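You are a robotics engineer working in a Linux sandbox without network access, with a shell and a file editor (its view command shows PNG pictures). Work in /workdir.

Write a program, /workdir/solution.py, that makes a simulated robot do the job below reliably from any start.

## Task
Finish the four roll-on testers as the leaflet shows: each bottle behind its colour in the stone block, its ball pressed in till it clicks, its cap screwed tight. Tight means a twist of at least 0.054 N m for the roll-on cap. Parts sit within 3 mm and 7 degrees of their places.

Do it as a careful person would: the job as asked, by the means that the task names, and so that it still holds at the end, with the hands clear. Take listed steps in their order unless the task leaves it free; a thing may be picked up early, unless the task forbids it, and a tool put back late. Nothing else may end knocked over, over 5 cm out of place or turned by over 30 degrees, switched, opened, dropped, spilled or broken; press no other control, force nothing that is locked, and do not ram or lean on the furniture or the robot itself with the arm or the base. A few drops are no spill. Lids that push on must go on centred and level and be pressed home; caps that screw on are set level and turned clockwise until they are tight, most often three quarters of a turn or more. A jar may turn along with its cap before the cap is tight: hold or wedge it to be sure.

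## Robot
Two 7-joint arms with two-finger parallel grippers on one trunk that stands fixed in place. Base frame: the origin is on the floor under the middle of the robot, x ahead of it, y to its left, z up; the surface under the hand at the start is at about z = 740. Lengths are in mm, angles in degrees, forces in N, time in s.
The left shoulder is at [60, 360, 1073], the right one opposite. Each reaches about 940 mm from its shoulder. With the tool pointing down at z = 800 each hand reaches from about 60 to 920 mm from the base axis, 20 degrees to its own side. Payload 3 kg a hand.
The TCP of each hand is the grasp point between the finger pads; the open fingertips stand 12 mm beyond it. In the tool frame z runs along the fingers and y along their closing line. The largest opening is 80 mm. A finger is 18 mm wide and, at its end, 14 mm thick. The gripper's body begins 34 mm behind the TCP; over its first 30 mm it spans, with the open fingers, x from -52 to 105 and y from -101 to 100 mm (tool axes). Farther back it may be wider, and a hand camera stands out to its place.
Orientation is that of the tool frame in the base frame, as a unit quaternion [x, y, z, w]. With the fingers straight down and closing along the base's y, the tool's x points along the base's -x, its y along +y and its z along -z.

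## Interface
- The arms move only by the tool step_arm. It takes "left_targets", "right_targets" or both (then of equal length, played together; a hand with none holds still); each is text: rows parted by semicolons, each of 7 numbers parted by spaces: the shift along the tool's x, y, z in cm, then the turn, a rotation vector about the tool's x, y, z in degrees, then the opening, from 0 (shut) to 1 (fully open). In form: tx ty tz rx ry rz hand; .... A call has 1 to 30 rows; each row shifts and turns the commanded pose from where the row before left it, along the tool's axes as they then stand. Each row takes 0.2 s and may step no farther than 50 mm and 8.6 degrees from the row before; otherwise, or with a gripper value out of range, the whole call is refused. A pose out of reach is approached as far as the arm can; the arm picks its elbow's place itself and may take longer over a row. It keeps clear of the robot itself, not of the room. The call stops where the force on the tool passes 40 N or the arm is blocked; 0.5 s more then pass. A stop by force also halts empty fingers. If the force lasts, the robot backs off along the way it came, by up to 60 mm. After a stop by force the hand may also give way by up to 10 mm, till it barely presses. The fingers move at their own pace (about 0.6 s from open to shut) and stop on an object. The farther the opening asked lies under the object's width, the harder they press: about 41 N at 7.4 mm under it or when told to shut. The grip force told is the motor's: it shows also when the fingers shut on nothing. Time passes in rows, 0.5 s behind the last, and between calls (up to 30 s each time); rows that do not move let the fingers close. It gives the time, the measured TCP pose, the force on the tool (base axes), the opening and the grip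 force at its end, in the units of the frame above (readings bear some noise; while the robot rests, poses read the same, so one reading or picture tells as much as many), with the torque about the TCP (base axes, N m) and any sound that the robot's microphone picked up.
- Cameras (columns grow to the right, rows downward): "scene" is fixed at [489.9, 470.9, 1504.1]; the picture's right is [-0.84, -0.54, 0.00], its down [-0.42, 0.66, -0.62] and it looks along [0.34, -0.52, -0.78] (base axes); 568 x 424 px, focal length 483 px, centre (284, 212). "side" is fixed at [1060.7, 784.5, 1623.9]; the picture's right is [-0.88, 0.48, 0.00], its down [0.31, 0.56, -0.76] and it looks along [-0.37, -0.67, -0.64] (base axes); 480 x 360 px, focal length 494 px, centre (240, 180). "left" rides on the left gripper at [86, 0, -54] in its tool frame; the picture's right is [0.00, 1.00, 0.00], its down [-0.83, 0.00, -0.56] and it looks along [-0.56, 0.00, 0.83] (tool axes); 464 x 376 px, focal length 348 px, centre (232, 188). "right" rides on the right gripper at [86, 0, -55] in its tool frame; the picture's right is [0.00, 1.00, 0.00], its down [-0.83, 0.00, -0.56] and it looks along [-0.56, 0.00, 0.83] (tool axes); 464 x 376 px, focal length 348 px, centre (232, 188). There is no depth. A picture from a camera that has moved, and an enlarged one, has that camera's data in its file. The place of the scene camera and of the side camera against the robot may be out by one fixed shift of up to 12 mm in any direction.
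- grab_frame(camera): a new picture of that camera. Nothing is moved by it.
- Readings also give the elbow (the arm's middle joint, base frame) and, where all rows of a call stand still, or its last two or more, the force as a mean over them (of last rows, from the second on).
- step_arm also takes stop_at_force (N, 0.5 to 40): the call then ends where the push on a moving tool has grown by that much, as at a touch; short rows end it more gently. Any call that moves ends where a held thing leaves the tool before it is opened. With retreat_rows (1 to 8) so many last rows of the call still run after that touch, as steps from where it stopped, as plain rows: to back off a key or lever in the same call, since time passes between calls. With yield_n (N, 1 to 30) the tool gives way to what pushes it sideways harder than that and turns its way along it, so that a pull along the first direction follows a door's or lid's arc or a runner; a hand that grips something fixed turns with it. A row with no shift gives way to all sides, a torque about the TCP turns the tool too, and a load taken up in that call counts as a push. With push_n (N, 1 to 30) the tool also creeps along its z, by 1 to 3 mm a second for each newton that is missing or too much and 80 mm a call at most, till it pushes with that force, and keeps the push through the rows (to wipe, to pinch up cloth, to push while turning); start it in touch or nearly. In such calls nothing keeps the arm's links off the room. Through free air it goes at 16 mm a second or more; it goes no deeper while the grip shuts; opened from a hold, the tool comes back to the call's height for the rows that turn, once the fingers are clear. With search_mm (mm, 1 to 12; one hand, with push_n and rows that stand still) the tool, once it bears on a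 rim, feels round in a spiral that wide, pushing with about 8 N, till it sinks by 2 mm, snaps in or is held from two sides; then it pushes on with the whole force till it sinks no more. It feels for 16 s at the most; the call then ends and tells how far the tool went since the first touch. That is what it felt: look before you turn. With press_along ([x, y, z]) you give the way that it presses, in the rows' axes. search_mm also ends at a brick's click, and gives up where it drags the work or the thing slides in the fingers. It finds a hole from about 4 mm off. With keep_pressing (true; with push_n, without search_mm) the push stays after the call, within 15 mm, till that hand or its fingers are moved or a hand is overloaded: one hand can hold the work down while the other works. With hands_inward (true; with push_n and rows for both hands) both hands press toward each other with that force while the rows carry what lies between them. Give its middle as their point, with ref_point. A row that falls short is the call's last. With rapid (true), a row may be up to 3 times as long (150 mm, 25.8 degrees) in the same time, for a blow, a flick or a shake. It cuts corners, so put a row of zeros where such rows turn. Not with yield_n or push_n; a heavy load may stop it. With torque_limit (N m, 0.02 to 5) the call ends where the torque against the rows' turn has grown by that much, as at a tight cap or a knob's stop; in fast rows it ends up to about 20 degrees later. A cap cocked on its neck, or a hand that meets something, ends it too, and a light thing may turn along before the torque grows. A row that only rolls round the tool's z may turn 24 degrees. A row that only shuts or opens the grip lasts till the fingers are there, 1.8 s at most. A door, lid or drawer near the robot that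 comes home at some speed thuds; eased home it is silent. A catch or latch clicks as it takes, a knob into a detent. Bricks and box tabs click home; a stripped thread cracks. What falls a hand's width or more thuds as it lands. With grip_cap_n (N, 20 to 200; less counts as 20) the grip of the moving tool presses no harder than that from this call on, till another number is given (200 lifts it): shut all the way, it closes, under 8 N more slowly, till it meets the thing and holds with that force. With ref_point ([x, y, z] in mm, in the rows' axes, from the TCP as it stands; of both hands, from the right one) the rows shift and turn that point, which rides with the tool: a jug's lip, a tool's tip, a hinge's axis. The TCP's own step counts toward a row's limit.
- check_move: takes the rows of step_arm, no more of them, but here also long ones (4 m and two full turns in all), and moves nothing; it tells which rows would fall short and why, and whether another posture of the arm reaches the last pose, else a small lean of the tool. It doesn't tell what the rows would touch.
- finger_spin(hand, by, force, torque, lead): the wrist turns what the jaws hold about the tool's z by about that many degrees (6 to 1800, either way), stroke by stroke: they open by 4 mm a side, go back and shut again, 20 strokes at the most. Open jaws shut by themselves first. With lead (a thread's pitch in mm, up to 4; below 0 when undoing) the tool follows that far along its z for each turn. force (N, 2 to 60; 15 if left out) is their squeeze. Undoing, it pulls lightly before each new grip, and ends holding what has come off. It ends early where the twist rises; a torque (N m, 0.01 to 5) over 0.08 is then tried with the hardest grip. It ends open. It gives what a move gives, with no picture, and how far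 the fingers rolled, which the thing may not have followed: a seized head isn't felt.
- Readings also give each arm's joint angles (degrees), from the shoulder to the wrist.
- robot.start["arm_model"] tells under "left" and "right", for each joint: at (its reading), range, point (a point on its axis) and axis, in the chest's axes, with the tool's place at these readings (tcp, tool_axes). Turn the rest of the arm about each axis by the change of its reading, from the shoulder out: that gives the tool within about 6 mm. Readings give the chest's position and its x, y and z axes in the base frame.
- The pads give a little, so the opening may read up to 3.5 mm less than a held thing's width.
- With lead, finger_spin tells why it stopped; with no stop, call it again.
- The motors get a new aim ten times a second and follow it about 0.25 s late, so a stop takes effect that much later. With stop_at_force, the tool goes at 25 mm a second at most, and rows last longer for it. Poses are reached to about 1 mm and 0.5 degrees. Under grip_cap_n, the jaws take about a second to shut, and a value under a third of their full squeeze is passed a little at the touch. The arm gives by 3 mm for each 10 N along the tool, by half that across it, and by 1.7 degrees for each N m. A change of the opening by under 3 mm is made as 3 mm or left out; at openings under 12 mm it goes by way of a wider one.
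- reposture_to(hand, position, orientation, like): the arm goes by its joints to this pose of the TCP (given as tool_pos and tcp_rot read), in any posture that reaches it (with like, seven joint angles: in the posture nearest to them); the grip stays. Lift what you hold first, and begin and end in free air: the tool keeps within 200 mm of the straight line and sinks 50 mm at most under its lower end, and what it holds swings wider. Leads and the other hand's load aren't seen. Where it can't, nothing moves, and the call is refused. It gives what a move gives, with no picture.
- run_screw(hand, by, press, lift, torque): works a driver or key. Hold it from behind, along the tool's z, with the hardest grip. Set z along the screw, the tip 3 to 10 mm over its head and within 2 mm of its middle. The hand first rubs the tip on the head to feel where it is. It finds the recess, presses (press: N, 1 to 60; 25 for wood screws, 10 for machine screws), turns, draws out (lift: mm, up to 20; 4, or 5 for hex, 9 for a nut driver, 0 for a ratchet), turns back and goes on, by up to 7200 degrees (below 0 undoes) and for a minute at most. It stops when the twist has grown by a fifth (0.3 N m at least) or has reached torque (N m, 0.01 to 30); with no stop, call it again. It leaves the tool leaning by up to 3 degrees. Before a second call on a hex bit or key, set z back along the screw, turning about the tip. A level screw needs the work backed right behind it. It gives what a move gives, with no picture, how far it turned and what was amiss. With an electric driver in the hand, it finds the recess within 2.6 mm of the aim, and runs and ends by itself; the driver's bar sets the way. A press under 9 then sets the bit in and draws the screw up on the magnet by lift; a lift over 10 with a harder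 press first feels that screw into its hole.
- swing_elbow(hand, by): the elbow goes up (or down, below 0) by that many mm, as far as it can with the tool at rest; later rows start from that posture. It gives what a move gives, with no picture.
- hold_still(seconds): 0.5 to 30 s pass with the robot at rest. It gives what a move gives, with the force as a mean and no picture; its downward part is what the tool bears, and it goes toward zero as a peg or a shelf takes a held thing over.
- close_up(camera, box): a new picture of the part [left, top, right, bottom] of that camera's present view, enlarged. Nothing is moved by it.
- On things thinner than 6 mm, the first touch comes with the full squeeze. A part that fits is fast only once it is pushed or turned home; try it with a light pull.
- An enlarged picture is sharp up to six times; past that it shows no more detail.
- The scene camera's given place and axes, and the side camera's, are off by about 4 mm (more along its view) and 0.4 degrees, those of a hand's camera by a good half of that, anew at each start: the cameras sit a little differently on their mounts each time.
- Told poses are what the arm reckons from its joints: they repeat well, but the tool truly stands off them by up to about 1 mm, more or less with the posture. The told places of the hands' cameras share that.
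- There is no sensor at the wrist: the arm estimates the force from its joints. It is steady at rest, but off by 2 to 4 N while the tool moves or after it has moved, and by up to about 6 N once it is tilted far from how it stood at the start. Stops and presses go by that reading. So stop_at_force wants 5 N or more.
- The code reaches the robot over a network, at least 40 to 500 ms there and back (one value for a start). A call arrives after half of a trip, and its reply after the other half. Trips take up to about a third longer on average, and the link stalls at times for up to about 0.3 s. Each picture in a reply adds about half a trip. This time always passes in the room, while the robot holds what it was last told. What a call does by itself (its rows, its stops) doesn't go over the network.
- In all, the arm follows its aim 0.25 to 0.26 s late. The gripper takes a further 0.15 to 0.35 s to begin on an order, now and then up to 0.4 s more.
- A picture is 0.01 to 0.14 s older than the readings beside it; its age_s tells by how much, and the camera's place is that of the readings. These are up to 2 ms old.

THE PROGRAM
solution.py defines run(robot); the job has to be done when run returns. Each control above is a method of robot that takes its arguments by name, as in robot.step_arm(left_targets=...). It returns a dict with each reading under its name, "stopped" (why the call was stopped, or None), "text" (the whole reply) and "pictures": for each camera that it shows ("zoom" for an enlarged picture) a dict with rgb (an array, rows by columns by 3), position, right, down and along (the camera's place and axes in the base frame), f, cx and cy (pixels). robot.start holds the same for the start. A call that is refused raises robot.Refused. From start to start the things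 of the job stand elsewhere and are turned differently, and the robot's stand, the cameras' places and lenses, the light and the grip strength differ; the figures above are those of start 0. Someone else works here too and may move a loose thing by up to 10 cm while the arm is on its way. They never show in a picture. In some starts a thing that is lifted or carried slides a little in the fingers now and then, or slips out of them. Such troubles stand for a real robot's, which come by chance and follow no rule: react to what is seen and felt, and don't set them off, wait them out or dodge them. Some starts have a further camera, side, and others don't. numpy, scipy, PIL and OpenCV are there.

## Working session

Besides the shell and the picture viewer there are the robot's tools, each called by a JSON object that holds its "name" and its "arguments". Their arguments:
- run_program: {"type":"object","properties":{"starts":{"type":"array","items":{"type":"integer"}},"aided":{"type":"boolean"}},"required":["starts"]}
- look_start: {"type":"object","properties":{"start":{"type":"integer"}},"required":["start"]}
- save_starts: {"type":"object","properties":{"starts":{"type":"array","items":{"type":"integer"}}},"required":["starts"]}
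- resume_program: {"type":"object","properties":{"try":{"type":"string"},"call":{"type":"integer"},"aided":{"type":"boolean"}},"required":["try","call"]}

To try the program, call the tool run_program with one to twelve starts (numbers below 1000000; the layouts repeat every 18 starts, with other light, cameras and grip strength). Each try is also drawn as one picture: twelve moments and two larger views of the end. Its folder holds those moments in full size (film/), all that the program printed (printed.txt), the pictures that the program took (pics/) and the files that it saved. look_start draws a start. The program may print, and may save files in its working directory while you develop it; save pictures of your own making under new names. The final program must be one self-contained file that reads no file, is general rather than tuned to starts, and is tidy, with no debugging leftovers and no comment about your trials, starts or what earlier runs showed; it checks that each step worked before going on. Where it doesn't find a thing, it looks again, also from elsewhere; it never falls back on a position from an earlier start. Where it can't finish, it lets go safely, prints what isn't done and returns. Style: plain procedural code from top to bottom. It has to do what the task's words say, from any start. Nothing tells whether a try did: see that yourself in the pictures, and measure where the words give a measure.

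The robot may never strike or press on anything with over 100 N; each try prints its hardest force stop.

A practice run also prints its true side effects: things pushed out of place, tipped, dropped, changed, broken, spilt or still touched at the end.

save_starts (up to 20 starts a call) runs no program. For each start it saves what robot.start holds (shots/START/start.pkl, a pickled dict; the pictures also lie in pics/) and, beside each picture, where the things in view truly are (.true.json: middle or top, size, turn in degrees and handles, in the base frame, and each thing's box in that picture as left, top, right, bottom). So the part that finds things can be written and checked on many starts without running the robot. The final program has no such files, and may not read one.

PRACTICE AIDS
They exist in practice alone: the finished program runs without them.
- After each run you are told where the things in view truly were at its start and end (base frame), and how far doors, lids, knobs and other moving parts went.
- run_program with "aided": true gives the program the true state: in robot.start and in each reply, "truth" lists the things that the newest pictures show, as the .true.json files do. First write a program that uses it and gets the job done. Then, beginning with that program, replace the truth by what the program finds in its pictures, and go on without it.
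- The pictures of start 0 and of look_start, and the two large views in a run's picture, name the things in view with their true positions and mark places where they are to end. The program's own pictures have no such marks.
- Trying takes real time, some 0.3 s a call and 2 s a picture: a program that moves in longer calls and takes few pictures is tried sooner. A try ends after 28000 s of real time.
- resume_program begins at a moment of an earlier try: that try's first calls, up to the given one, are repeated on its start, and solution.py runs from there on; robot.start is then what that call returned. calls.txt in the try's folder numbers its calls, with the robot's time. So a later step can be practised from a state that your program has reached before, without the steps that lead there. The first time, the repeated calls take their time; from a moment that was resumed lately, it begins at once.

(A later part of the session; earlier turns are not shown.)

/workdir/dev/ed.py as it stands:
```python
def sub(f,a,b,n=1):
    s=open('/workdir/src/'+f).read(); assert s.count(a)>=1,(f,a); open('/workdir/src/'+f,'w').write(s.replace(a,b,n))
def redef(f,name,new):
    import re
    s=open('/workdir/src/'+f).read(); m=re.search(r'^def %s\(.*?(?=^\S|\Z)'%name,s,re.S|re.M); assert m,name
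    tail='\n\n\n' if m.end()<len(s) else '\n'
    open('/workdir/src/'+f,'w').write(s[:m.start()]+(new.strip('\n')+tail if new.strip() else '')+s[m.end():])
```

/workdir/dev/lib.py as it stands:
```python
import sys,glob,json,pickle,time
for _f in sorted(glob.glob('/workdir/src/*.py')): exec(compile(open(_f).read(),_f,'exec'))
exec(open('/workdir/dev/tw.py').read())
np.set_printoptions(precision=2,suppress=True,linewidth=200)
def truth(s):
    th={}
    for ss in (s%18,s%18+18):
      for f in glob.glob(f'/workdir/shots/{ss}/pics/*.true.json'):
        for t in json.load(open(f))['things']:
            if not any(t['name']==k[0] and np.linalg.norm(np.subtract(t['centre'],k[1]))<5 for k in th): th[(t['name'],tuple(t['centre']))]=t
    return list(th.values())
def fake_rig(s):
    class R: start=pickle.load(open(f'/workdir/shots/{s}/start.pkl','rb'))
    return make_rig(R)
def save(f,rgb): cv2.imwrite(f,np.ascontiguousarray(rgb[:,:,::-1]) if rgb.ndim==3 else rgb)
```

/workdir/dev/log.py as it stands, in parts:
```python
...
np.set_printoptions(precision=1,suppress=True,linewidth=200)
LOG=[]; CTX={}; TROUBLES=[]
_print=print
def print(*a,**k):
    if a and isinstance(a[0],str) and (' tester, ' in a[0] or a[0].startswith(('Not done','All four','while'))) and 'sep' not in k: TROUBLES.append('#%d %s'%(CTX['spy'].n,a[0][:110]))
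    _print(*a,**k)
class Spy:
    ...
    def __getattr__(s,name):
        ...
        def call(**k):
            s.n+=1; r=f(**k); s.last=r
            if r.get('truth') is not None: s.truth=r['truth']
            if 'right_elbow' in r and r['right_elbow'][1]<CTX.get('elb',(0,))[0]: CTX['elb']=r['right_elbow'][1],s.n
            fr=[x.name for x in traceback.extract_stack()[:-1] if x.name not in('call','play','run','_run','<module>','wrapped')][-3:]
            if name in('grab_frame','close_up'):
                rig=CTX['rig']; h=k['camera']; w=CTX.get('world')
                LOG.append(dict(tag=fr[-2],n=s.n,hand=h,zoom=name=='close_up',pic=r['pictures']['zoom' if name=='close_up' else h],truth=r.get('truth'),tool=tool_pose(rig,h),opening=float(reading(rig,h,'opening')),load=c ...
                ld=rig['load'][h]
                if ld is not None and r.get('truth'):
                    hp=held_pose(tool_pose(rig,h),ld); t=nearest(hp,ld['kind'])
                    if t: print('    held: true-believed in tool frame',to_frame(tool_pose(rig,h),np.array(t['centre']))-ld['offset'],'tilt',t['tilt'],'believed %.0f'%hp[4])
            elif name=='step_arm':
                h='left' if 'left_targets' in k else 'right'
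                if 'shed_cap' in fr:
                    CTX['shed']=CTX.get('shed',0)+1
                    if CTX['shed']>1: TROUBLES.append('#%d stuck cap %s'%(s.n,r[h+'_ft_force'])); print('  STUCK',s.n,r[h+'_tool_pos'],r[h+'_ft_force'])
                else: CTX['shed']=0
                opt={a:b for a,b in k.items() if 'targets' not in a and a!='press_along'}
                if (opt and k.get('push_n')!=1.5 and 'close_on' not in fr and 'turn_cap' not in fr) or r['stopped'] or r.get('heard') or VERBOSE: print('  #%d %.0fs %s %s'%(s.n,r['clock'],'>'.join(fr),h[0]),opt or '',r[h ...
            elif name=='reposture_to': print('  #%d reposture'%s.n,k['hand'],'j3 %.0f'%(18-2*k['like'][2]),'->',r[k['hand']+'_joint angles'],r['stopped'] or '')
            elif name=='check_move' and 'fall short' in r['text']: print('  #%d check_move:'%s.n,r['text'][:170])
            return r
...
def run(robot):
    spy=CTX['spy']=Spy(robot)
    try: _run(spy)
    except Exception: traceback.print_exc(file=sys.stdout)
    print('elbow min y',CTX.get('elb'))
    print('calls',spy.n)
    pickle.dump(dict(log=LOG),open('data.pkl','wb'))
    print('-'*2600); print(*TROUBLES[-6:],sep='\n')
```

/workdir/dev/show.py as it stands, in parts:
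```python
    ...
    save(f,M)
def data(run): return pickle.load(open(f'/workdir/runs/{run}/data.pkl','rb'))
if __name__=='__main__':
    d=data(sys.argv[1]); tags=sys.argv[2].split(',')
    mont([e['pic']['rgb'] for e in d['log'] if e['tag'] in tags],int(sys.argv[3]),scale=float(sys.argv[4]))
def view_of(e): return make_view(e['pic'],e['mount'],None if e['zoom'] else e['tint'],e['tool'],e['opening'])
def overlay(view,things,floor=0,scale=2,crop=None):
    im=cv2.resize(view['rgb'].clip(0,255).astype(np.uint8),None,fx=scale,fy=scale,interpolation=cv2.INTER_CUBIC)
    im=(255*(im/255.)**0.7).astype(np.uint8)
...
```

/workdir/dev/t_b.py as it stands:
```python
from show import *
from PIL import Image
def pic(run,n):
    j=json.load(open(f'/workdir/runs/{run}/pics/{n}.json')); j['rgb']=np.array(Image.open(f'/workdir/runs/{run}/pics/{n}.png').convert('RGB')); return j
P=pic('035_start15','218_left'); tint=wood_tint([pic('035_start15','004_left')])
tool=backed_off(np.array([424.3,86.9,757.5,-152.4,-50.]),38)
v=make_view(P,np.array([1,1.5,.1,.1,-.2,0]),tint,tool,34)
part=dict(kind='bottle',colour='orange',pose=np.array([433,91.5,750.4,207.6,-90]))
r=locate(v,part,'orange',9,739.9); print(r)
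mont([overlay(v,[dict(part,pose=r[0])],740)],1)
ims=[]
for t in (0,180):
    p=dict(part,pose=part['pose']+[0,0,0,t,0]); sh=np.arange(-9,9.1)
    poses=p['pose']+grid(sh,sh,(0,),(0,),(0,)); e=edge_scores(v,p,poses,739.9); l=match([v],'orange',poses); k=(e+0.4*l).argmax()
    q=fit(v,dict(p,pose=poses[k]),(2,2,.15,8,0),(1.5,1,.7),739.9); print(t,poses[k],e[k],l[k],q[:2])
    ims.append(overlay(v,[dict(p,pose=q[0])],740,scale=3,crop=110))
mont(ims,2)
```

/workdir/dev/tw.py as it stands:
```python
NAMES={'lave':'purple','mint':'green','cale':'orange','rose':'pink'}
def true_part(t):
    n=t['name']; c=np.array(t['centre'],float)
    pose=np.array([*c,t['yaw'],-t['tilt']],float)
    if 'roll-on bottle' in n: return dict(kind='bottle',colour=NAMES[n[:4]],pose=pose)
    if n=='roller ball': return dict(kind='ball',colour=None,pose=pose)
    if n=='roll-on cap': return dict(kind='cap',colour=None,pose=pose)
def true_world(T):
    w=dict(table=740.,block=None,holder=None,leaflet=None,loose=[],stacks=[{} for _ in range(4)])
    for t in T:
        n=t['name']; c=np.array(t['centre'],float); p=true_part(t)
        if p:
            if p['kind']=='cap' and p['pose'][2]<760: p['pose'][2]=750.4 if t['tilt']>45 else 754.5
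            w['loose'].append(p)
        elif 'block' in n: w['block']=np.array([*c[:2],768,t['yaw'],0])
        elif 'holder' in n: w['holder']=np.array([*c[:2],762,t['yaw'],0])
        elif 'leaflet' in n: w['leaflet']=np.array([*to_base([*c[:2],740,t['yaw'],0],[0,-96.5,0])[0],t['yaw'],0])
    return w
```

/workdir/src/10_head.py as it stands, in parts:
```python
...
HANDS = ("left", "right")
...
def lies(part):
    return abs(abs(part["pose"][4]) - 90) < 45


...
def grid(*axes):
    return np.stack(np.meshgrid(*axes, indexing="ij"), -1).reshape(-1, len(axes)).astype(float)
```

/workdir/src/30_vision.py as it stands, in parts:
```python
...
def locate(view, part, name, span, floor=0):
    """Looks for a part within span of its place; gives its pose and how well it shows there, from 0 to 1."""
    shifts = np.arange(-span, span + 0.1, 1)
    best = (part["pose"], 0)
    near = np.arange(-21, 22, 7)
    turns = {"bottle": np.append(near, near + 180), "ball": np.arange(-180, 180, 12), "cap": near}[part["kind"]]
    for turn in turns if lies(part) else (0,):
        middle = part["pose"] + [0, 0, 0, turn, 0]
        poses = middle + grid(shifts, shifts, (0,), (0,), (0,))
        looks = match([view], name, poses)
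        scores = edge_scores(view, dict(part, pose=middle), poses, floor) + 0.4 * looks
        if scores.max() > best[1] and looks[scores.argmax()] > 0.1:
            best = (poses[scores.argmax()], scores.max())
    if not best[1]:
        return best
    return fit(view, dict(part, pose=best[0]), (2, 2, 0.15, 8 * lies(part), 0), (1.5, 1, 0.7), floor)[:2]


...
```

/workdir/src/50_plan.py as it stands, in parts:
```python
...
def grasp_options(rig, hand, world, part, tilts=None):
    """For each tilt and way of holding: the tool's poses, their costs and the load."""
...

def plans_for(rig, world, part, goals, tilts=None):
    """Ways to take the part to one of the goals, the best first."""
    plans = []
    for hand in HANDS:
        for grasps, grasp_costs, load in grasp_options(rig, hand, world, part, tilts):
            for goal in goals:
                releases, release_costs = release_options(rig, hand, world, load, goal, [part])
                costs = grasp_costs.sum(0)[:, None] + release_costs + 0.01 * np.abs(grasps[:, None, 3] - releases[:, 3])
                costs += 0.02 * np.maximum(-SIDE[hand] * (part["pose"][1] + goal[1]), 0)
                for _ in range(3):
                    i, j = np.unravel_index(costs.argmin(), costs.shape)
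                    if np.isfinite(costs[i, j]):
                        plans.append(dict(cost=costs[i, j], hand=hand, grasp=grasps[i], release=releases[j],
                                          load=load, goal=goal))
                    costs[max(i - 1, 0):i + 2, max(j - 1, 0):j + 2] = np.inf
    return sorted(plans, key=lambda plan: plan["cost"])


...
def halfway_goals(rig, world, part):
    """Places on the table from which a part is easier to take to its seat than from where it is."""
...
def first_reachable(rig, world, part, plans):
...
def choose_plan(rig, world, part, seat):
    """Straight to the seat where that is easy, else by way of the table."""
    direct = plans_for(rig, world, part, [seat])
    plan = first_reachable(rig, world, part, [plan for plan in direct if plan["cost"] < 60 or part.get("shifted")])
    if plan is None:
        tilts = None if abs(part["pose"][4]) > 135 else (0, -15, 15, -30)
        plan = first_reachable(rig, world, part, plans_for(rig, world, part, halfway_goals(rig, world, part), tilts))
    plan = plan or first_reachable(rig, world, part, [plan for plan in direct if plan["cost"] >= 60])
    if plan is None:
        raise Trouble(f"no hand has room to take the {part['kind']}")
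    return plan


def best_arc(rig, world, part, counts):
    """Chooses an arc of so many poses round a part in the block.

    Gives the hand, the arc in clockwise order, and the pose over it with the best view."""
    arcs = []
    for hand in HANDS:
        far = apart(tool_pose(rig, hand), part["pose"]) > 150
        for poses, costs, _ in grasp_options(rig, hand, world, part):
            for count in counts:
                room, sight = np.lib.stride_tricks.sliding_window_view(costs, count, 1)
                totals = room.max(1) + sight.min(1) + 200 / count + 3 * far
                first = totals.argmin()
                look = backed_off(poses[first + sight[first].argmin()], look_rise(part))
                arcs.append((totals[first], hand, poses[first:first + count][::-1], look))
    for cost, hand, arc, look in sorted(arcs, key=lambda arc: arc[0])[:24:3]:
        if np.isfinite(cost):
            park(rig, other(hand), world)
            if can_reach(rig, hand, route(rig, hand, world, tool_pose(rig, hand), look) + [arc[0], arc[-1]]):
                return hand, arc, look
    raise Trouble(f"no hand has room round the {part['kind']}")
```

View /workdir/view/a.png

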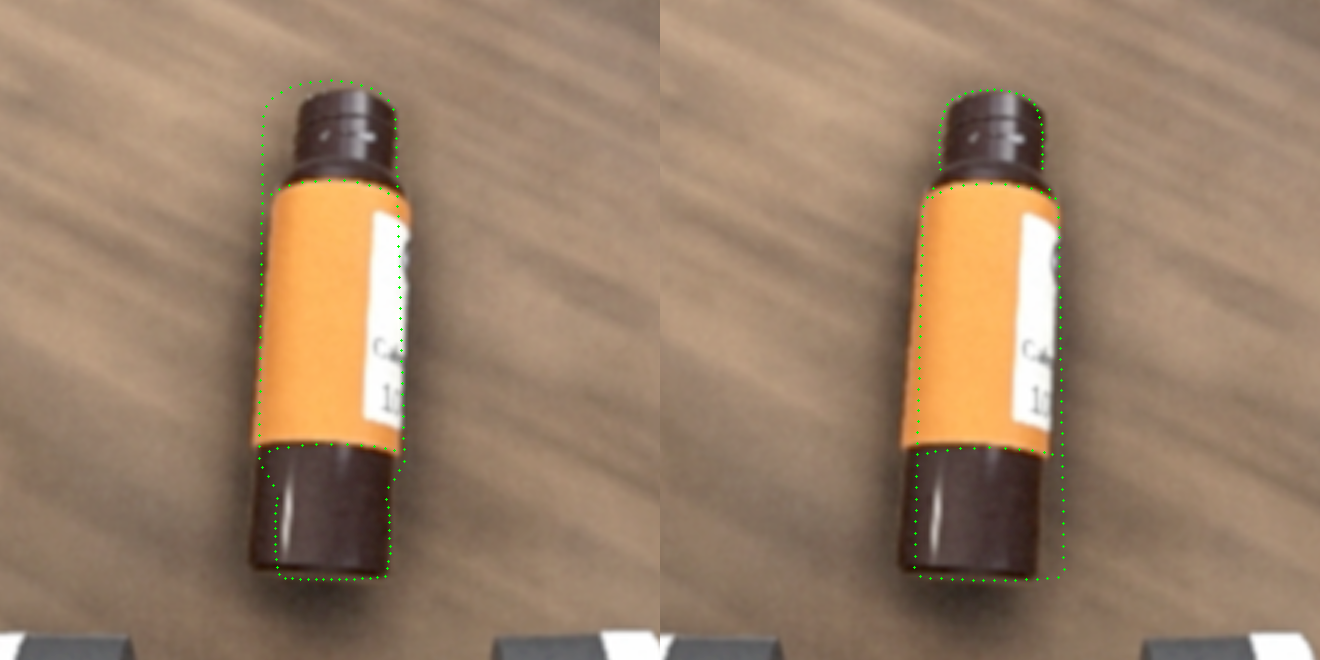

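```bash
cd /workdir/dev && python3 - <<'E'
from ed import *
sub('30_vision.py','''    near = np.arange(-21, 22, 7)
    turns = {"bottle": np.append(near, near + 180), "ball": np.arange(-180, 180, 12), "cap": near}[part["kind"]]
''','''    turns = {"bottle": np.r_[-18:19:2, 162:199:2], "ball": np.r_[-180:180:9], "cap": np.r_[-20:21:5]}[part["kind"]]
''')
E
python3 t_b.py | head -1; sleep 400; cat /tmp/a.txt
```

```text
(array([434.07,  89.78, 750.39, 384.01, -90.  ]), np.float64(0.6729445642597823))
start 0 block [747. -18. 163.] leaflet False
    r c10 g75/16 r15/16  ARC r 90/16
    r c3 g15/8 r15/8  ARC r 90/8
    l c7 g-34/15 r-30/15 > l c49 g-30/-45 r-45/45 || r c46 g146/-50 r15/40  ARC r 90/8
    l c30 g-116/-35 r-30/55 || r c56 g64/-25 r15/65  ARC r 90/8
start 1 block [611.  34.  65.] leaflet True
    r c3 g30/8 r45/8  ARC l 225/8
    r c8 g135/8 r30/8  ARC l 75/8
    l c16 g-6/15 r0/15 > l c51 g0/-50 r-90/40 || l c49 g-186/-50 r-90/40  ARC l 75/8
    r c57 g-62/-35 r-45/55 || r c8 g118/-15 r30/-15 > r c48 g30/-45 r-60/45  ARC l 75/8
start 2 block [659. -34.  10.] leaflet False
    r c5 g105/8 r30/8  ARC r 225/8
    r c4 g30/8 r45/8  ARC l 75/8
    r c4 g15/8 r45/8  ARC l 75/8
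    r c7 g99/15 r30/15 > r c57 g30/-40 r105/50 || r c9 g99/-15 r180/-15 > r c58 g0/-40 r105/50  ARC l 75/8
start 3 block [572.   5.   4.] leaflet True
    r c8 g135/8 r30/8  ARC l 225/8
    r c7 g135/8 r150/8  ARC l 75/8
    r c5 g0/8 r-30/8  ARC l 75/8
    r c9 g70/15 r180/15 > r c43 g0/-50 r135/40 || r c59 g70/-45 r120/45  ARC l 90/8
start 4 block [642.  69. -63.] leaflet True
    l c3 g-30/8 r-30/8  ARC l 225/16
    l c4 g-45/8 r-30/8  ARC l 90/8
    r c4 g30/8 r90/8  ARC l 90/8
    r c43 g88/25 r-60/-65 || r c44 g88/-30 r105/60  ARC l 90/8
start 5 block [572.  31. 159.] leaflet False
    l c5 g-150/8 r-45/8  ARC l 225/8
    r c4 g-45/8 r-45/8  ARC l 75/8
    r c4 g-45/8 r-45/8  ARC l 75/8
    r c30 g160/-35 r15/55 || r c37 g160/25 r135/-65  ARC r 105/8
start 6 block [588.  26. -68.] leaflet True
    r c4 g60/8 r75/8  ARC l 225/8
    r c5 g105/8 r90/8  ARC l 75/8
    l c7 g-106/15 r-30/15 > l c73 g-30/-40 r30/50 || r c7 g74/-15 r0/-15 > r c45 g0/-50 r75/40  ARC l 75/8
    r c33 g3/-45 r105/45 || r c38 g183/-45 r105/45  ARC l 105/8
start 7 block [599.  65. -20.] leaflet True
    l c3 g-30/8 r-30/8  ARC l 225/-8
    l c8 g-30/8 r15/8  ARC l 75/8
    r c4 g15/8 r15/8  ARC l 75/8
    r c41 g95/-35 r105/55 || r c10 g95/-15 r210/-15 > r c37 g30/-40 r105/50  ARC r 90/8
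start 8 block [ 642.   87. -142.] leaflet True
    l c4 g-60/8 r0/8  ARC l 225/8
    r c3 g15/8 r15/8  ARC r 75/8
    r c3 g15/8 r15/8  ARC r 75/8
    r c17 g-21/15 r0/15 > r c28 g0/-35 r30/55 || r c30 g159/-35 r45/55  ARC l 105/8
start 9 block [652.  71. -77.] leaflet True
    l c3 g-30/8 r-45/8  ARC l 225/8
    l c3 g-45/8 r-45/8  ARC l 90/8
    r c4 g60/8 r75/8  ARC l 90/8
    r c4 g30/8 r75/8  ARC l 90/8
start 10 block [ 538.  113. -154.] leaflet False
    l c6 g-210/8 r-180/8  ARC l 225/8
    r c3 g0/8 r0/8  ARC l 75/8
    r c4 g30/8 r0/8  ARC l 75/8
    r c35 g-67/-30 r45/60 || r c34 g113/-35 r45/55  ARC l 90/8
start 11 block [566.  32. 160.] leaflet True
    r c4 g60/8 r15/8  ARC l 225/8
    r c5 g45/8 r15/8  ARC l 75/8
    r c4 g15/8 r15/8  ARC l 75/8
    r c3 g15/8 r0/8  ARC r 75/8
start 12 block [695. 102.  -4.] leaflet True
    l c3 g-30/8 r-30/8  ARC l 225/8
    r c4 g30/8 r30/8  ARC l 75/8
    l c5 g-45/8 r30/8  ARC l 75/8
    r c9 g-9/15 r0/15 > r c68 g0/-40 r90/50 || r c11 g171/15 r60/15 > r c68 g60/-40 r90/50  ARC l 90/8
start 13 block [579.  17.  40.] leaflet True
    r c3 g45/8 r45/8  ARC r 225/8
    r c5 g30/8 r75/8  ARC r 75/8
    r c5 g45/8 r75/8  ARC l 75/8
    l c28 g37/-15 r0/-15 > l c30 g0/-35 r-135/55 || NONE  ARC l 90/-8
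start 14 block [739.  43. 168.] leaflet False
    r c12 g45/16 r30/16  ARC l 90/16
    r c4 g60/8 r15/8  ARC l 75/8
    r c3 g15/8 r15/8  ARC r 75/8
    r c34 g-36/-15 r0/-15 > r c28 g0/-35 r15/55 || r c60 g-36/-30 r180/-30 > r c28 g0/-35 r15/55  ARC r 90/8
start 15 block [635.  52. -17.] leaflet True
    r c3 g15/8 r15/8  ARC l 225/8
    l c7 g-18/-15 r0/-15 > l c53 g0/-50 r-165/40 || r c49 g162/-50 r135/40  ARC l 90/8
    l c8 g-88/-15 r0/-15 > l c69 g0/-50 r15/40 || r c8 g92/-15 r30/-15 > r c51 g30/-50 r135/40  ARC r 90/8
    r c36 g160/-45 r120/45 || r c36 g-20/-45 r120/45  ARC r 90/8
start 16 block [ 636.   21. -123.] leaflet True
    r c3 g30/8 r30/8  ARC l 225/8
    r c3 g30/8 r30/8  ARC l 90/8
    r c10 g79/15 r150/15 > l c49 g-30/-45 r30/45 || r c11 g79/15 r-30/15 > l c49 g-30/-45 r30/45  ARC l 90/8
    r c40 g38/25 r210/-65 || r c35 g38/-30 r30/60  ARC l 90/8
start 17 block [ 606.  -25. -100.] leaflet True
    r c3 g30/8 r45/8  ARC r 210/8
    r c4 g15/8 r45/8  ARC l 75/8
    r c59 g98/-50 r45/40 || l c11 g-82/15 r-30/15 > l c48 g-30/-45 r45/45  ARC l 75/8
    r c33 g-53/-35 r30/55 || r c43 g127/-30 r30/60  ARC l 75/8
```

```bash
cd /workdir/dev && cat > t_c.py <<'E'
from lib import *
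s=13
rig=fake_rig(s); w=true_world(truth(s)); w['bare']=grid(np.arange(330,960,25),np.arange(-520,470,25),(740,))
p=[p for p in w['loose'] if p['kind']=='cap' and lies(p)][0]; p['pose'][4]*=-1; w['loose']=[p]; w['stacks']=[dict(bottle=0,ball=0,cap=0) for _ in range(3)]+[dict(bottle=0,ball=0)]
print(p,w['holder'],w['block'],w['leaflet'])
for h in HANDS:
    for poses,costs,load in grasp_options(rig,h,w,p): k=costs.sum(0).argmin(); print(h,poses[k],costs[:,k],load['tilt'])
G=halfway_goals(rig,w,p); print(G)
E
python3 t_c.py
```

```text
{'kind': 'cap', 'colour': None, 'pose': array([709. ,   0. , 750.4,  37. ,  90. ])} [ 735. -128.  762.  -89.    0.] [579.  17. 768.  40.   0.] [ 821.27   76.41  740.   -101.      0.  ]
left [703.81  -3.91 757.08  37.   -25.  ] [60.96  0.  ] 115.0
left [ 703.81   -3.91  756.75 -323.    -20.  ] [inf inf] 110.0
left [ 703.81   -3.91  756.32 -323.    -15.  ] [inf inf] 105.0
left [ 703.81   -3.91  755.78 -323.    -10.  ] [inf inf] 100.0
left [ 703.81   -3.91  755.78 -323.     10.  ] [inf inf] 80.0
left [ 703.81   -3.91  756.32 -323.     15.  ] [inf inf] 75.0
left [ 703.81   -3.91  756.75 -323.     20.  ] [inf inf] 70.0
left [ 703.81   -3.91  757.08 -323.     25.  ] [inf inf] 65.0
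left [ 703.81   -3.91  757.29 -323.     30.  ] [inf inf] 60.0
left [ 703.81   -3.91  757.39 -323.     35.  ] [inf inf] 55.0
left [ 703.81   -3.91  757.01 -143.    -50.  ] [inf  0.] -40.0
left [ 703.81   -3.91  757.25 -143.    -45.  ] [inf  0.] -45.0
left [ 703.81   -3.91  757.38 -143.    -40.  ] [inf  0.] -50.0
left [ 703.81   -3.91  757.39 -143.    -35.  ] [inf  0.] -55.0
left [ 703.81   -3.91  757.29 -143.    -30.  ] [inf  0.] -60.0
left [ 703.81   -3.91  757.08 -143.    -25.  ] [inf  0.] -65.0
left [ 703.81   -3.91  756.75 -143.    -20.  ] [inf  0.] -70.0
left [ 703.81   -3.91  756.32 -143.    -15.  ] [inf  0.] -75.0
left [ 703.81   -3.91  755.78 -143.    -10.  ] [inf  0.] -80.0
left [ 703.81   -3.91  755.78 -143.     10.  ] [inf  0.] -100.0
left [ 703.81   -3.91  756.32 -143.     15.  ] [inf  0.] -105.0
left [ 703.81   -3.91  756.75 -143.     20.  ] [inf  0.] -110.0
left [ 703.81   -3.91  757.08 -143.     25.  ] [68.04  0.  ] -115.0
right [ 703.81   -3.91  755.78 -323.    -10.  ] [inf inf] 100.0
right [ 703.81   -3.91  755.78 -323.     10.  ] [inf inf] 80.0
right [ 703.81   -3.91  756.32 -323.     15.  ] [inf inf] 75.0
right [ 703.81   -3.91  756.75 -323.     20.  ] [inf inf] 70.0
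right [ 703.81   -3.91  757.08 -323.     25.  ] [inf inf] 65.0
right [ 703.81   -3.91  757.29 -323.     30.  ] [inf inf] 60.0
right [ 703.81   -3.91  757.39 -323.     35.  ] [inf inf] 55.0
right [ 703.81   -3.91  757.01 -143.    -50.  ] [inf inf] -40.0
right [ 703.81   -3.91  757.25 -143.    -45.  ] [inf inf] -45.0
right [ 703.81   -3.91  757.38 -143.    -40.  ] [inf inf] -50.0
right [ 703.81   -3.91  757.39 -143.    -35.  ] [inf inf] -55.0
right [ 703.81   -3.91  757.29 -143.    -30.  ] [inf inf] -60.0
right [ 703.81   -3.91  757.08 -143.    -25.  ] [inf inf] -65.0
right [ 703.81   -3.91  756.75 -143.    -20.  ] [inf inf] -70.0
right [ 703.81   -3.91  756.32 -143.    -15.  ] [inf inf] -75.0
right [ 703.81   -3.91  755.78 -143.    -10.  ] [inf inf] -80.0
right [ 703.81   -3.91  755.78 -143.     10.  ] [inf inf] -100.0
[array([ 555. , -245. ,  750.5,    0. ,  -90. ]), array([530. , 230. , 750.5,   0. , -90. ]), array([ 555. , -245. ,  750.5,   30. ,  -90. ]), array([ 555. , -245. ,  750.5,  -30. ,  -90. ])]
```

```bash
cd /workdir/dev && python3 - <<'E'
from ed import *
sub('50_plan.py','def plans_for(rig, world, part, goals, tilts=None):','def plans_for(rig, world, part, goals):')
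sub('50_plan.py','in grasp_options(rig, hand, world, part, tilts):','in grasp_options(rig, hand, world, part):')
sub('50_plan.py','''        tilts = None if abs(part["pose"][4]) > 135 else (0, -15, 15, -30)
        plan = first_reachable(rig, world, part, plans_for(rig, world, part, halfway_goals(rig, world, part), tilts))''','''        plan = first_reachable(rig, world, part, plans_for(rig, world, part, halfway_goals(rig, world, part)))''')
s=open('log.py').read()
s=s.replace("LOG.append(dict(","LOG(dict(").replace("LOG=[]; CTX","import resource,time\ndef LOG(e):\n    with open('data.pkl','ab') as f: pickle.dump(e,f)\nCTX")
s=s.replace("    pickle.dump(dict(log=LOG),open('data.pkl','wb'))\n","    TROUBLES.append('elbow %s rss %d cpu %d'%(CTX.get('elb'),resource.getrusage(resource.RUSAGE_SELF).ru_maxrss//1024,time.process_time()))\n")
s=s.replace("print('-'*2600); print(*TROUBLES[-6:],sep='\\n')","print(' '*2600); print(*TROUBLES[-7:],sep='\\n')")
open('log.py','w').write(s)
s=open('show.py').read()
s=s.replace("def data(run): return pickle.load(open(f'/workdir/runs/{run}/data.pkl','rb'))","""def data(run):
    f=open(f'/workdir/runs/{run}/data.pkl','rb'); L=[]
    while True:
        try: e=pickle.load(f)
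        except EOFError: return dict(log=L)
        if 'log' in e: return e
        L.append(e)""")
open('show.py','w').write(s)
E
time python3 t_plan2.py 13; cd ..; python3 dev/build.py dev/tw.py dev/log.py
```

```text
start 13 block [579.  17.  40.] leaflet True
    r c3 g45/8 r45/8  ARC r 225/8
    r c5 g30/8 r75/8  ARC r 75/8
    r c5 g45/8 r75/8  ARC l 75/8
    l c28 g37/-15 r0/-15 > l c30 g0/-35 r-135/55 || l c70 g37/-25 r-180/-25 > l c30 g0/-35 r-135/55  ARC l 90/-8
real	0m21.261s
user	0m21.144s
sys	0m0.268s
```

{"name": "run_program", "arguments": {"starts": [10,13,15,16,17,4,5,14], "aided": true}}

```text
start 10: the program ran to its end; ended at 971 s after 575 calls; force stops 0; side effects: none; picture: runs/037_start10/film.png
truly, at the start (base frame, mm): stone tester block middle [538.0, 113.0, 754.0], turned -154.0 degrees; lavender roll-on bottle middle [669.0, 324.0, 775.0], turned -128.0 degrees; mint roll-on bottle middle [708.0, 134.0, 775.0], turned -112.0 degrees; calendula roll-on bottle middle [677.0, 94.0, 775.0], turned -85.0 degrees; rose roll-on bottle middle [566.0, 271.0, 775.0], turned -30.0 degrees; roller ball middle [699.0, -66.0, 765.0], turned -68.0 degrees; roll-on cap middle [603.0, 11.0, 754.0], turned -77.0 degrees; roller ball middle [716.0, -107.0, 765.0], turned -68.0 degrees; roll-on cap middle [626.0, -123.0, 754.0], turned -101.0 degrees; roller ball middle [733.0, -149.0, 765.0], turned -68.0 degrees; roll-on cap middle [462.0, -118.0, 754.0], turned -112.0 degrees; roller ball middle [750.0, -191.0, 765.0], turned -68.0 degrees; roll-on cap middle [642.0, -200.0, 750.0], turned -67.0 degrees; roller ball holder middle [724.0, -128.0, 751.0], turned -68.0 degrees; nettle dropper bottle middle [596.0,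 561.0, 791.0], turned -112.0 degrees; ginger pill bottle middle [662.0, 561.0, 775.0], turned -79.0 degrees
truly, at the end (base frame, mm): stone tester block middle [538.0, 113.0, 754.0], turned -154.0 degrees; lavender roll-on bottle middle [604.0, 134.0, 785.0], turned 99.0 degrees; mint roll-on bottle middle [562.0, 114.0, 785.0], turned 100.0 degrees; calendula roll-on bottle middle [521.0, 94.0, 785.0], turned 152.0 degrees; rose roll-on bottle middle [479.0, 74.0, 785.0], turned -134.0 degrees; roller ball middle [604.0, 134.0, 823.0], turned -169.0 degrees; roll-on cap middle [604.0, 134.0, 824.0], turned -150.0 degrees; roller ball middle [562.0, 114.0, 823.0], turned 129.0 degrees; roll-on cap middle [562.0, 114.0, 824.0], turned 112.0 degrees; roller ball middle [521.0, 94.0, 823.0], turned 139.0 degrees; roll-on cap middle [521.0, 94.0, 824.0], turned 110.0 degrees; roller ball middle [479.0, 74.0, 823.0], turned 175.0 degrees; roll-on cap middle [479.0, 74.0, 824.0], turned 75.0 degrees; sage spray bottle middle [530.0, 561.0, 786.0], turned -90.0 degrees; nettle dropper bottle middle [596.0, 561.0, 791.0], turned -112.0 degrees; cayenne pill bottle middle [530.0, 627.0, 775.0], turned -101.0 degrees
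                                                                                                                                                                                                                                                                                                                                                                                                                                                                                                                                                                                                                                                                                                                                                                                                                                                                                                                                                                                                                                                                                                                                                                                                                                                                                                                                                                                                                                                                                                                                                                                                                                                                                                                                                                                                                                                                                                                                                                                                                                                                                                                                                                                                                                                                                                                                                                                                                                                                                                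                            
#575 All four testers are finished.
elbow (-407.1, 284) rss 184 cpu 57

start 13: the program ran to its end; ended at 1194 s after 617 calls; force stops 0; side effects: none; picture: runs/037_start13/film.png
truly, at the start (base frame, mm): stone tester block middle [579.0, 17.0, 754.0], turned 40.0 degrees; lavender roll-on bottle middle [585.0, 253.0, 775.0], turned -155.0 degrees; mint roll-on bottle middle [609.0, 154.0, 775.0], turned -121.0 degrees; calendula roll-on bottle middle [635.0, 209.0, 775.0], turned -58.0 degrees; rose roll-on bottle middle [581.0, 309.0, 775.0], turned -14.0 degrees; roller ball middle [733.0, -60.0, 765.0], turned -89.0 degrees; roll-on cap middle [709.0, 0.0, 750.0], turned 37.0 degrees; roller ball middle [734.0, -105.0, 765.0], turned -89.0 degrees; roll-on cap middle [639.0, -204.0, 754.0], turned -57.0 degrees; roller ball middle [735.0, -150.0, 765.0], turned -89.0 degrees; roll-on cap middle [442.0, -30.0, 754.0], turned -129.0 degrees; roller ball middle [736.0, -195.0, 765.0], turned -89.0 degrees; roll-on cap middle [540.0, -197.0, 754.0], turned -115.0 degrees; roller ball holder middle [735.0, -128.0, 751.0], turned -89.0 degrees; roll-on tester leaflet middle [916.0, 58.0, 873.0], turned -101.0 degrees
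truly, at the end (base frame, mm): stone tester block middle [579.0, 18.0, 754.0], turned 40.0 degrees; lavender roll-on bottle middle [519.0, -19.0, 785.0], turned 105.0 degrees; mint roll-on bottle middle [555.0, 10.0, 785.0], turned 108.0 degrees; calendula roll-on bottle middle [590.0, 40.0, 785.0], turned -160.0 degrees; rose roll-on bottle middle [625.0, 69.0, 785.0], turned 131.0 degrees; roller ball middle [519.0, -19.0, 823.0], turned -129.0 degrees; roll-on cap middle [625.0, 69.0, 824.0], turned 163.0 degrees; roller ball middle [555.0, 10.0, 823.0], turned 125.0 degrees; roll-on cap middle [590.0, 40.0, 824.0], turned -159.0 degrees; roller ball middle [590.0, 40.0, 823.0], turned 109.0 degrees; roll-on cap middle [519.0, -19.0, 824.0], turned 116.0 degrees; roller ball middle [625.0, 69.0, 823.0], turned 41.0 degrees; roll-on cap middle [555.0, 10.0, 824.0], turned 160.0 degrees; sage spray bottle middle [530.0, 561.0, 786.0], turned -90.0 degrees; nettle dropper bottle middle [596.0, 561.0, 791.0], turned -112.0 degrees; cayenne pill bottle middle [530.0, 627.0, 775.0], turned -101.0 degrees
                                                                                                                                                                                                                                                                                                                                                                                                                                                                                                                                                                                                                                                                                                                                                                                                                                                                                                                                                                                                                                                                                                                                                                                                                                                                                                                            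                                                                                                                                                                                                                                                                                                                                                                                                                                                                                                                                                                                                                                                                                                                                                                                                                                                                                                                                                                                                                                                                                                                                                                                                 
#617 All four testers are finished.
elbow (-408.1, 25) rss 184 cpu 60

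start 15: the program ran to its end; ended at 1232 s after 588 calls; force stops 0; side effects: none; picture: runs/037_start15/film.png
truly, at the start (base frame, mm): stone tester block middle [635.0, 52.0, 754.0], turned -17.0 degrees; lavender roll-on bottle middle [575.0, 294.0, 775.0], turned -137.0 degrees; mint roll-on bottle middle [560.0, 249.0, 775.0], turned -175.0 degrees; calendula roll-on bottle middle [467.0, 79.0, 775.0], turned -70.0 degrees; rose roll-on bottle middle [786.0, 308.0, 775.0], turned 41.0 degrees; roller ball middle [701.0, -87.0, 765.0], turned -78.0 degrees; roll-on cap middle [517.0, -85.0, 750.0], turned -18.0 degrees; roller ball middle [710.0, -131.0, 765.0], turned -78.0 degrees; roll-on cap middle [498.0, -153.0, 750.0], turned 160.0 degrees; roller ball middle [719.0, -175.0, 765.0], turned -78.0 degrees; roll-on cap middle [571.0, -124.0, 750.0], turned -88.0 degrees; roller ball middle [728.0, -219.0, 765.0], turned -78.0 degrees; roll-on cap middle [618.0, -208.0, 754.0], turned -72.0 degrees; roller ball holder middle [715.0, -153.0, 751.0], turned -78.0 degrees; sage spray bottle middle [530.0, 561.0, 786.0], turned -90.0 degrees
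truly, at the end (base frame, mm): stone tester block middle [635.0, 52.0, 754.0], turned -17.0 degrees; lavender roll-on bottle middle [571.0, 80.0, 785.0], turned 139.0 degrees; mint roll-on bottle middle [616.0, 68.0, 785.0], turned 59.0 degrees; calendula roll-on bottle middle [660.0, 55.0, 785.0], turned 165.0 degrees; rose roll-on bottle middle [704.0, 42.0, 785.0], turned -95.0 degrees; roll-on cap middle [616.0, 68.0, 824.0], turned -124.0 degrees; roll-on cap middle [704.0, 42.0, 824.0], turned -180.0 degrees; roll-on cap middle [660.0, 55.0, 824.0], turned 43.0 degrees; roller ball middle [704.0, 42.0, 823.0], turned 161.0 degrees; roll-on cap middle [571.0, 80.0, 824.0], turned 158.0 degrees; sage spray bottle middle [530.0, 561.0, 786.0], turned -90.0 degrees; nettle dropper bottle middle [596.0, 561.0, 791.0], turned -112.0 degrees; cayenne pill bottle middle [530.0, 627.0, 775.0], turned -101.0 degrees; ginger pill bottle middle [662.0, 561.0, 775.0], turned -79.0 degrees; hawthorn spray bottle middle [596.0, 627.0, 786.0], turned -68.0 degrees
                                                                                                                                                                                                                                                                                                                                                                                                                                                                                                                                                                                                                                                                                                                                                                                                                                                                                                                                                                                                                                                                                                                                                                                                                                                                                                                                                                            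                                                                                                                                                                                                                                                                                                                                                                                                                                                                                                                                                                                                                                                                                                                                                                                                                                                                                                                                                                                                                                                                                                                                                 
#588 All four testers are finished.
elbow (-424.1, 25) rss 184 cpu 62

start 16: the program ran to its end; ended at 1192 s after 747 calls; force stops 1, the hardest at 44 N; side effects: none; picture: runs/037_start16/film.png
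truly, at the start (base frame, mm): stone tester block middle [636.0, 21.0, 754.0], turned -123.0 degrees; lavender roll-on bottle middle [731.0, 177.0, 775.0], turned 44.0 degrees; mint roll-on bottle middle [739.0, 228.0, 775.0], turned -79.0 degrees; calendula roll-on bottle middle [533.0, 173.0, 775.0], turned 138.0 degrees; rose roll-on bottle middle [671.0, 235.0, 775.0], turned -63.0 degrees; roller ball middle [692.0, -137.0, 765.0], turned -78.0 degrees; roll-on cap middle [523.0, -95.0, 754.0], turned -75.0 degrees; roller ball middle [702.0, -181.0, 765.0], turned -78.0 degrees; roll-on cap middle [613.0, -213.0, 750.0], turned -142.0 degrees; roller ball middle [711.0, -225.0, 765.0], turned -78.0 degrees; roll-on cap middle [583.0, -123.0, 750.0], turned -101.0 degrees; roller ball middle [720.0, -269.0, 765.0], turned -78.0 degrees; roll-on cap middle [515.0, -226.0, 754.0], turned -71.0 degrees; roller ball holder middle [706.0, -203.0, 751.0], turned -78.0 degrees; roll-on tester leaflet middle [872.0, -59.0, 873.0], turned -87.0 degrees
truly, at the end (base frame, mm): stone tester block middle [630.0, 19.0, 754.0], turned -122.0 degrees; lavender roll-on bottle middle [674.0, 73.0, 785.0], turned -28.0 degrees; mint roll-on bottle middle [650.0, 34.0, 785.0], turned -166.0 degrees; calendula roll-on bottle middle [626.0, -6.0, 785.0], turned -24.0 degrees; rose roll-on bottle middle [602.0, -45.0, 785.0], turned -166.0 degrees; roller ball middle [674.0, 73.0, 823.0], turned 107.0 degrees; roll-on cap middle [674.0, 73.0, 824.0], turned 153.0 degrees; roller ball middle [650.0, 34.0, 823.0], turned -137.0 degrees; roll-on cap middle [602.0, -45.0, 824.0], turned 53.0 degrees; roller ball middle [626.0, -6.0, 823.0], turned -94.0 degrees; roll-on cap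 middle [626.0, -6.0, 824.0], turned 166.0 degrees; roll-on cap middle [650.0, 34.0, 824.0], turned 156.0 degrees; roller ball holder middle [707.0, -201.0, 751.0], turned -78.0 degrees
                                                                                                                                                                                                                                                                                                                                                                                                                                                                                                                                                                                                                                                                                                                                                                                                                                                                                                                                                                                                                                                                                                                                                                                                                                                                                                                                                                                                                                                                                                                                                                                                                                                                                                                                                                                                                                                                                                                                                                                                                                                                                                                                                                                                                  
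#104 purple tester, bottle: the bottle does not go into its place
#190 orange tester, bottle: the left arm was stopped: stopped in row 2 (left hand): the force on the tool passed it
#247 pink tester, bottle: the left arm was stopped: stopped in row 4 (left hand): the held thing left the tool; the
#747 All four testers are finished.
elbow (-424.2, 296) rss 184 cpu 78

start 17: the program ran to its end; ended at 1007 s after 619 calls; force stops 0; side effects: none; picture: runs/037_start17/film.png
truly, at the start (base frame, mm): stone tester block middle [606.0, -25.0, 754.0], turned -100.0 degrees; lavender roll-on bottle middle [548.0, 286.0, 775.0], turned 26.0 degrees; mint roll-on bottle middle [543.0, 147.0, 775.0], turned 23.0 degrees; calendula roll-on bottle middle [657.0, 142.0, 775.0], turned -67.0 degrees; rose roll-on bottle middle [700.0, 244.0, 775.0], turned -50.0 degrees; roller ball middle [707.0, -209.0, 765.0], turned -83.0 degrees; roll-on cap middle [474.0, -69.0, 750.0], turned 98.0 degrees; roller ball middle [712.0, -254.0, 765.0], turned -83.0 degrees; roll-on cap middle [505.0, -210.0, 750.0], turned -53.0 degrees; roller ball middle [717.0, -299.0, 765.0], turned -83.0 degrees; roll-on cap middle [457.0, -131.0, 754.0], turned -119.0 degrees; roller ball middle [722.0, -343.0, 765.0], turned -83.0 degrees; roll-on cap middle [592.0, -307.0, 754.0], turned -53.0 degrees; roller ball holder middle [714.0, -276.0, 751.0], turned -83.0 degrees; roll-on tester leaflet middle [892.0, 116.0, 873.0], turned -70.0 degrees; nettle dropper bottle middle [596.0, 511.0, 791.0], turned -112.0 degrees
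truly, at the end (base frame, mm): stone tester block middle [602.0, -26.0, 754.0], turned -103.0 degrees; lavender roll-on bottle middle [626.0, 39.0, 785.0], turned -105.0 degrees; mint roll-on bottle middle [616.0, -6.0, 785.0], turned -142.0 degrees; calendula roll-on bottle middle [607.0, -50.0, 785.0], turned 166.0 degrees; rose roll-on bottle middle [596.0, -96.0, 785.0], turned 16.0 degrees; roller ball middle [626.0, 39.0, 823.0], turned 148.0 degrees; roll-on cap middle [607.0, -50.0, 824.0], turned 99.0 degrees; roller ball middle [616.0, -6.0, 823.0], turned 129.0 degrees; roll-on cap middle [596.0, -96.0, 824.0], turned -27.0 degrees; roller ball middle [607.0, -50.0, 823.0], turned 135.0 degrees; roll-on cap middle [626.0, 39.0, 824.0], turned 127.0 degrees; roller ball middle [596.0, -96.0, 823.0], turned 72.0 degrees; roll-on cap middle [616.0, -6.0, 824.0], turned -154.0 degrees; sage spray bottle middle [530.0, 511.0, 786.0], turned -90.0 degrees; nettle dropper bottle middle [596.0, 511.0, 791.0], turned -112.0 degrees; cayenne pill bottle middle [530.0, 577.0, 775.0], turned -101.0 degrees
                                                                                                                                                                                                                                                                                                                                                                                                                                                                                                                                                                                                                                                                                                                                                                                                                                                                                                                                                                                                                                                                                                                                                                                                                                                                                                                        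                                                                                                                                                                                                                                                                                                                                                                                                                                                                                                                                                                                                                                                                                                                                                                                                                                                                                                                                                                                                                                                                                                                                                                                                    
#619 All four testers are finished.
elbow (-394.9, 619) rss 184 cpu 55

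start 4: the program ran to its end; ended at 932 s after 557 calls; force stops 0; side effects: none; picture: runs/037_start4/film.png
truly, at the start (base frame, mm): stone tester block middle [642.0, 69.0, 754.0], turned -63.0 degrees; lavender roll-on bottle middle [535.0, 261.0, 775.0], turned -96.0 degrees; mint roll-on bottle middle [765.0, 143.0, 775.0], turned -107.0 degrees; calendula roll-on bottle middle [512.0, 86.0, 775.0], turned -65.0 degrees; rose roll-on bottle middle [557.0, 308.0, 775.0], turned -22.0 degrees; roller ball middle [767.0, -92.0, 765.0], turned -87.0 degrees; roll-on cap middle [526.0, 18.0, 754.0], turned -77.0 degrees; roller ball middle [770.0, -137.0, 765.0], turned -87.0 degrees; roll-on cap middle [672.0, -165.0, 754.0], turned -60.0 degrees; roller ball middle [773.0, -182.0, 765.0], turned -87.0 degrees; roll-on cap middle [599.0, -124.0, 750.0], turned -92.0 degrees; roller ball middle [775.0, -227.0, 765.0], turned -87.0 degrees; roll-on cap middle [503.0, -104.0, 754.0], turned -61.0 degrees; roller ball holder middle [771.0, -159.0, 751.0], turned -87.0 degrees; roll-on tester leaflet middle [939.0, 101.0, 873.0], turned -83.0 degrees
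truly, at the end (base frame, mm): stone tester block middle [643.0, 69.0, 754.0], turned -63.0 degrees; lavender roll-on bottle middle [620.0, 135.0, 785.0], turned 67.0 degrees; mint roll-on bottle middle [641.0, 94.0, 785.0], turned 135.0 degrees; calendula roll-on bottle middle [661.0, 52.0, 785.0], turned 176.0 degrees; rose roll-on bottle middle [683.0, 12.0, 785.0], turned -141.0 degrees; roller ball middle [620.0, 135.0, 823.0], turned 165.0 degrees; roll-on cap middle [620.0, 135.0, 824.0], turned 162.0 degrees; roll-on cap middle [661.0, 52.0, 824.0], turned -119.0 degrees; roll-on cap middle [683.0, 12.0, 824.0], turned -179.0 degrees; roll-on cap middle [641.0, 94.0, 824.0], turned -179.0 degrees
                                                                                                                                                                                                                                                                                                                                                                                                                                                                                                                                                                                                                                                                                                                                                                                                                                                                                                                                                                                                                                                                                                                                                                                                                                                                                                                                                                                                                                                                                                                                                                                                                                                                                                                                                 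                                                                                                                                                                                                                                                                                                                                                                                                                                                                                                                                                                                                                                                                                                                                                                            
#557 All four testers are finished.
elbow (-402.8, 25) rss 184 cpu 52

start 5: the program ran to its end; ended at 990 s after 592 calls; force stops 0; side effects: none; picture: runs/037_start5/film.png
truly, at the start (base frame, mm): stone tester block middle [572.0, 31.0, 754.0], turned 159.0 degrees; lavender roll-on bottle middle [535.0, 312.0, 775.0], turned -154.0 degrees; mint roll-on bottle middle [666.0, 190.0, 775.0], turned 96.0 degrees; calendula roll-on bottle middle [635.0, 150.0, 775.0], turned -78.0 degrees; rose roll-on bottle middle [752.0, 156.0, 775.0], turned -51.0 degrees; roller ball middle [781.0, -8.0, 765.0], turned -93.0 degrees; roll-on cap middle [720.0, 14.0, 754.0], turned -95.0 degrees; roller ball middle [779.0, -53.0, 765.0], turned -93.0 degrees; roll-on cap middle [672.0, -165.0, 754.0], turned -120.0 degrees; roller ball middle [777.0, -98.0, 765.0], turned -93.0 degrees; roll-on cap middle [540.0, -125.0, 754.0], turned -84.0 degrees; roller ball middle [775.0, -143.0, 765.0], turned -93.0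 degrees; roll-on cap middle [705.0, -245.0, 750.0], turned 160.0 degrees
truly, at the end (base frame, mm): stone tester block middle [572.0, 31.0, 754.0], turned 159.0 degrees; lavender roll-on bottle middle [633.0, -3.0, 785.0], turned 71.0 degrees; mint roll-on bottle middle [590.0, 14.0, 785.0], turned -64.0 degrees; calendula roll-on bottle middle [547.0, 30.0, 785.0], turned 36.0 degrees; rose roll-on bottle middle [504.0, 47.0, 785.0], turned -169.0 degrees; roller ball middle [633.0, -3.0, 823.0], turned 120.0 degrees; roll-on cap middle [633.0, -3.0, 824.0], turned -94.0 degrees; roller ball middle [590.0, 14.0, 823.0], turned 123.0 degrees; roll-on cap middle [547.0, 30.0, 824.0], turned -7.0 degrees; roller ball middle [547.0, 30.0, 823.0], turned -9.0 degrees; roll-on cap middle [590.0, 14.0, 824.0], turned 131.0 degrees; roller ball middle [504.0, 47.0, 823.0], turned 151.0 degrees; roll-on cap middle [504.0, 47.0, 824.0], turned 75.0 degrees; hawthorn spray bottle middle [596.0, 627.0, 786.0], turned -68.0 degrees
                                                                                                                                                                                                                                                                                                                                                                                                                                                                                                                                                                                                                                                                                                                                                                                                                                                                                                                                                                                                                                                                                                                                                                                                                                                                                                                                                                                                          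                                                                                                                                                                                                                                                                                                                                                                                                                                                                                                                                                                                                                                                                                                                                                                                                                                                                                                                                                                                                                                                                                                                   
#592 All four testers are finished.
elbow (-423.0, 25) rss 184 cpu 55

start 14: the program ran to its end; ended at 1001 s after 613 calls; force stops 0; side effects: none; picture: runs/037_start14/film.png
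truly, at the start (base frame, mm): stone tester block middle [739.0, 43.0, 754.0], turned 168.0 degrees; lavender roll-on bottle middle [539.0, 129.0, 775.0], turned 157.0 degrees; mint roll-on bottle middle [733.0, 148.0, 775.0], turned -115.0 degrees; calendula roll-on bottle middle [737.0, 190.0, 775.0], turned -68.0 degrees; rose roll-on bottle middle [709.0, 246.0, 775.0], turned -77.0 degrees; roller ball middle [810.0, -201.0, 765.0], turned -101.0 degrees; roll-on cap middle [722.0, -73.0, 750.0], turned -36.0 degrees; roller ball middle [802.0, -246.0, 765.0], turned -101.0 degrees; roll-on cap middle [795.0, -128.0, 754.0], turned -68.0 degrees; roller ball middle [793.0, -290.0, 765.0], turned -101.0 degrees; roll-on cap middle [597.0, -61.0, 754.0], turned -78.0 degrees; roller ball middle [784.0, -334.0, 765.0], turned -101.0 degrees; roll-on cap middle [602.0, -115.0, 754.0], turned -113.0 degrees; roller ball holder middle [797.0, -268.0, 751.0], turned -101.0 degrees; nettle dropper bottle middle [696.0, 511.0, 791.0], turned -112.0 degrees; ginger pill bottle middle [762.0, 511.0, 775.0], turned -79.0 degrees
truly, at the end (base frame, mm): stone tester block middle [737.0, 43.0, 754.0], turned 168.0 degrees; lavender roll-on bottle middle [802.0, 19.0, 785.0], turned 30.0 degrees; mint roll-on bottle middle [757.0, 29.0, 785.0], turned 31.0 degrees; calendula roll-on bottle middle [712.0, 38.0, 785.0], turned -169.0 degrees; rose roll-on bottle middle [667.0, 47.0, 785.0], turned 50.0 degrees; roller ball middle [802.0, 19.0, 823.0], turned 116.0 degrees; roll-on cap middle [667.0, 47.0, 824.0], turned -41.0 degrees; roller ball middle [757.0, 29.0, 823.0], turned 105.0 degrees; roll-on cap middle [802.0, 19.0, 824.0], turned 150.0 degrees; roller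 ball middle [712.0, 38.0, 823.0], turned 98.0 degrees; roll-on cap middle [757.0, 29.0, 824.0], turned 114.0 degrees; roller ball middle [667.0, 47.0, 823.0], turned 25.0 degrees; roll-on cap middle [712.0, 38.0, 824.0], turned 116.0 degrees
                                                                                                                                                                                                                                                                                                                                                                                                                                                                                                                                                                                                                                                                                                                                                                                                                                                                                                                                                                                                                                                                                                                                                                                                                                                                                                                                                                                                                                                                                                                                                                                                                                                                                                                                                                                                                                                                                                                                                                                                                                                                                                                                                                                                                                             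                                                                                                                                                                                                                                                                               
#613 All four testers are finished.
elbow (-400.0, 396) rss 181 cpu 50
```

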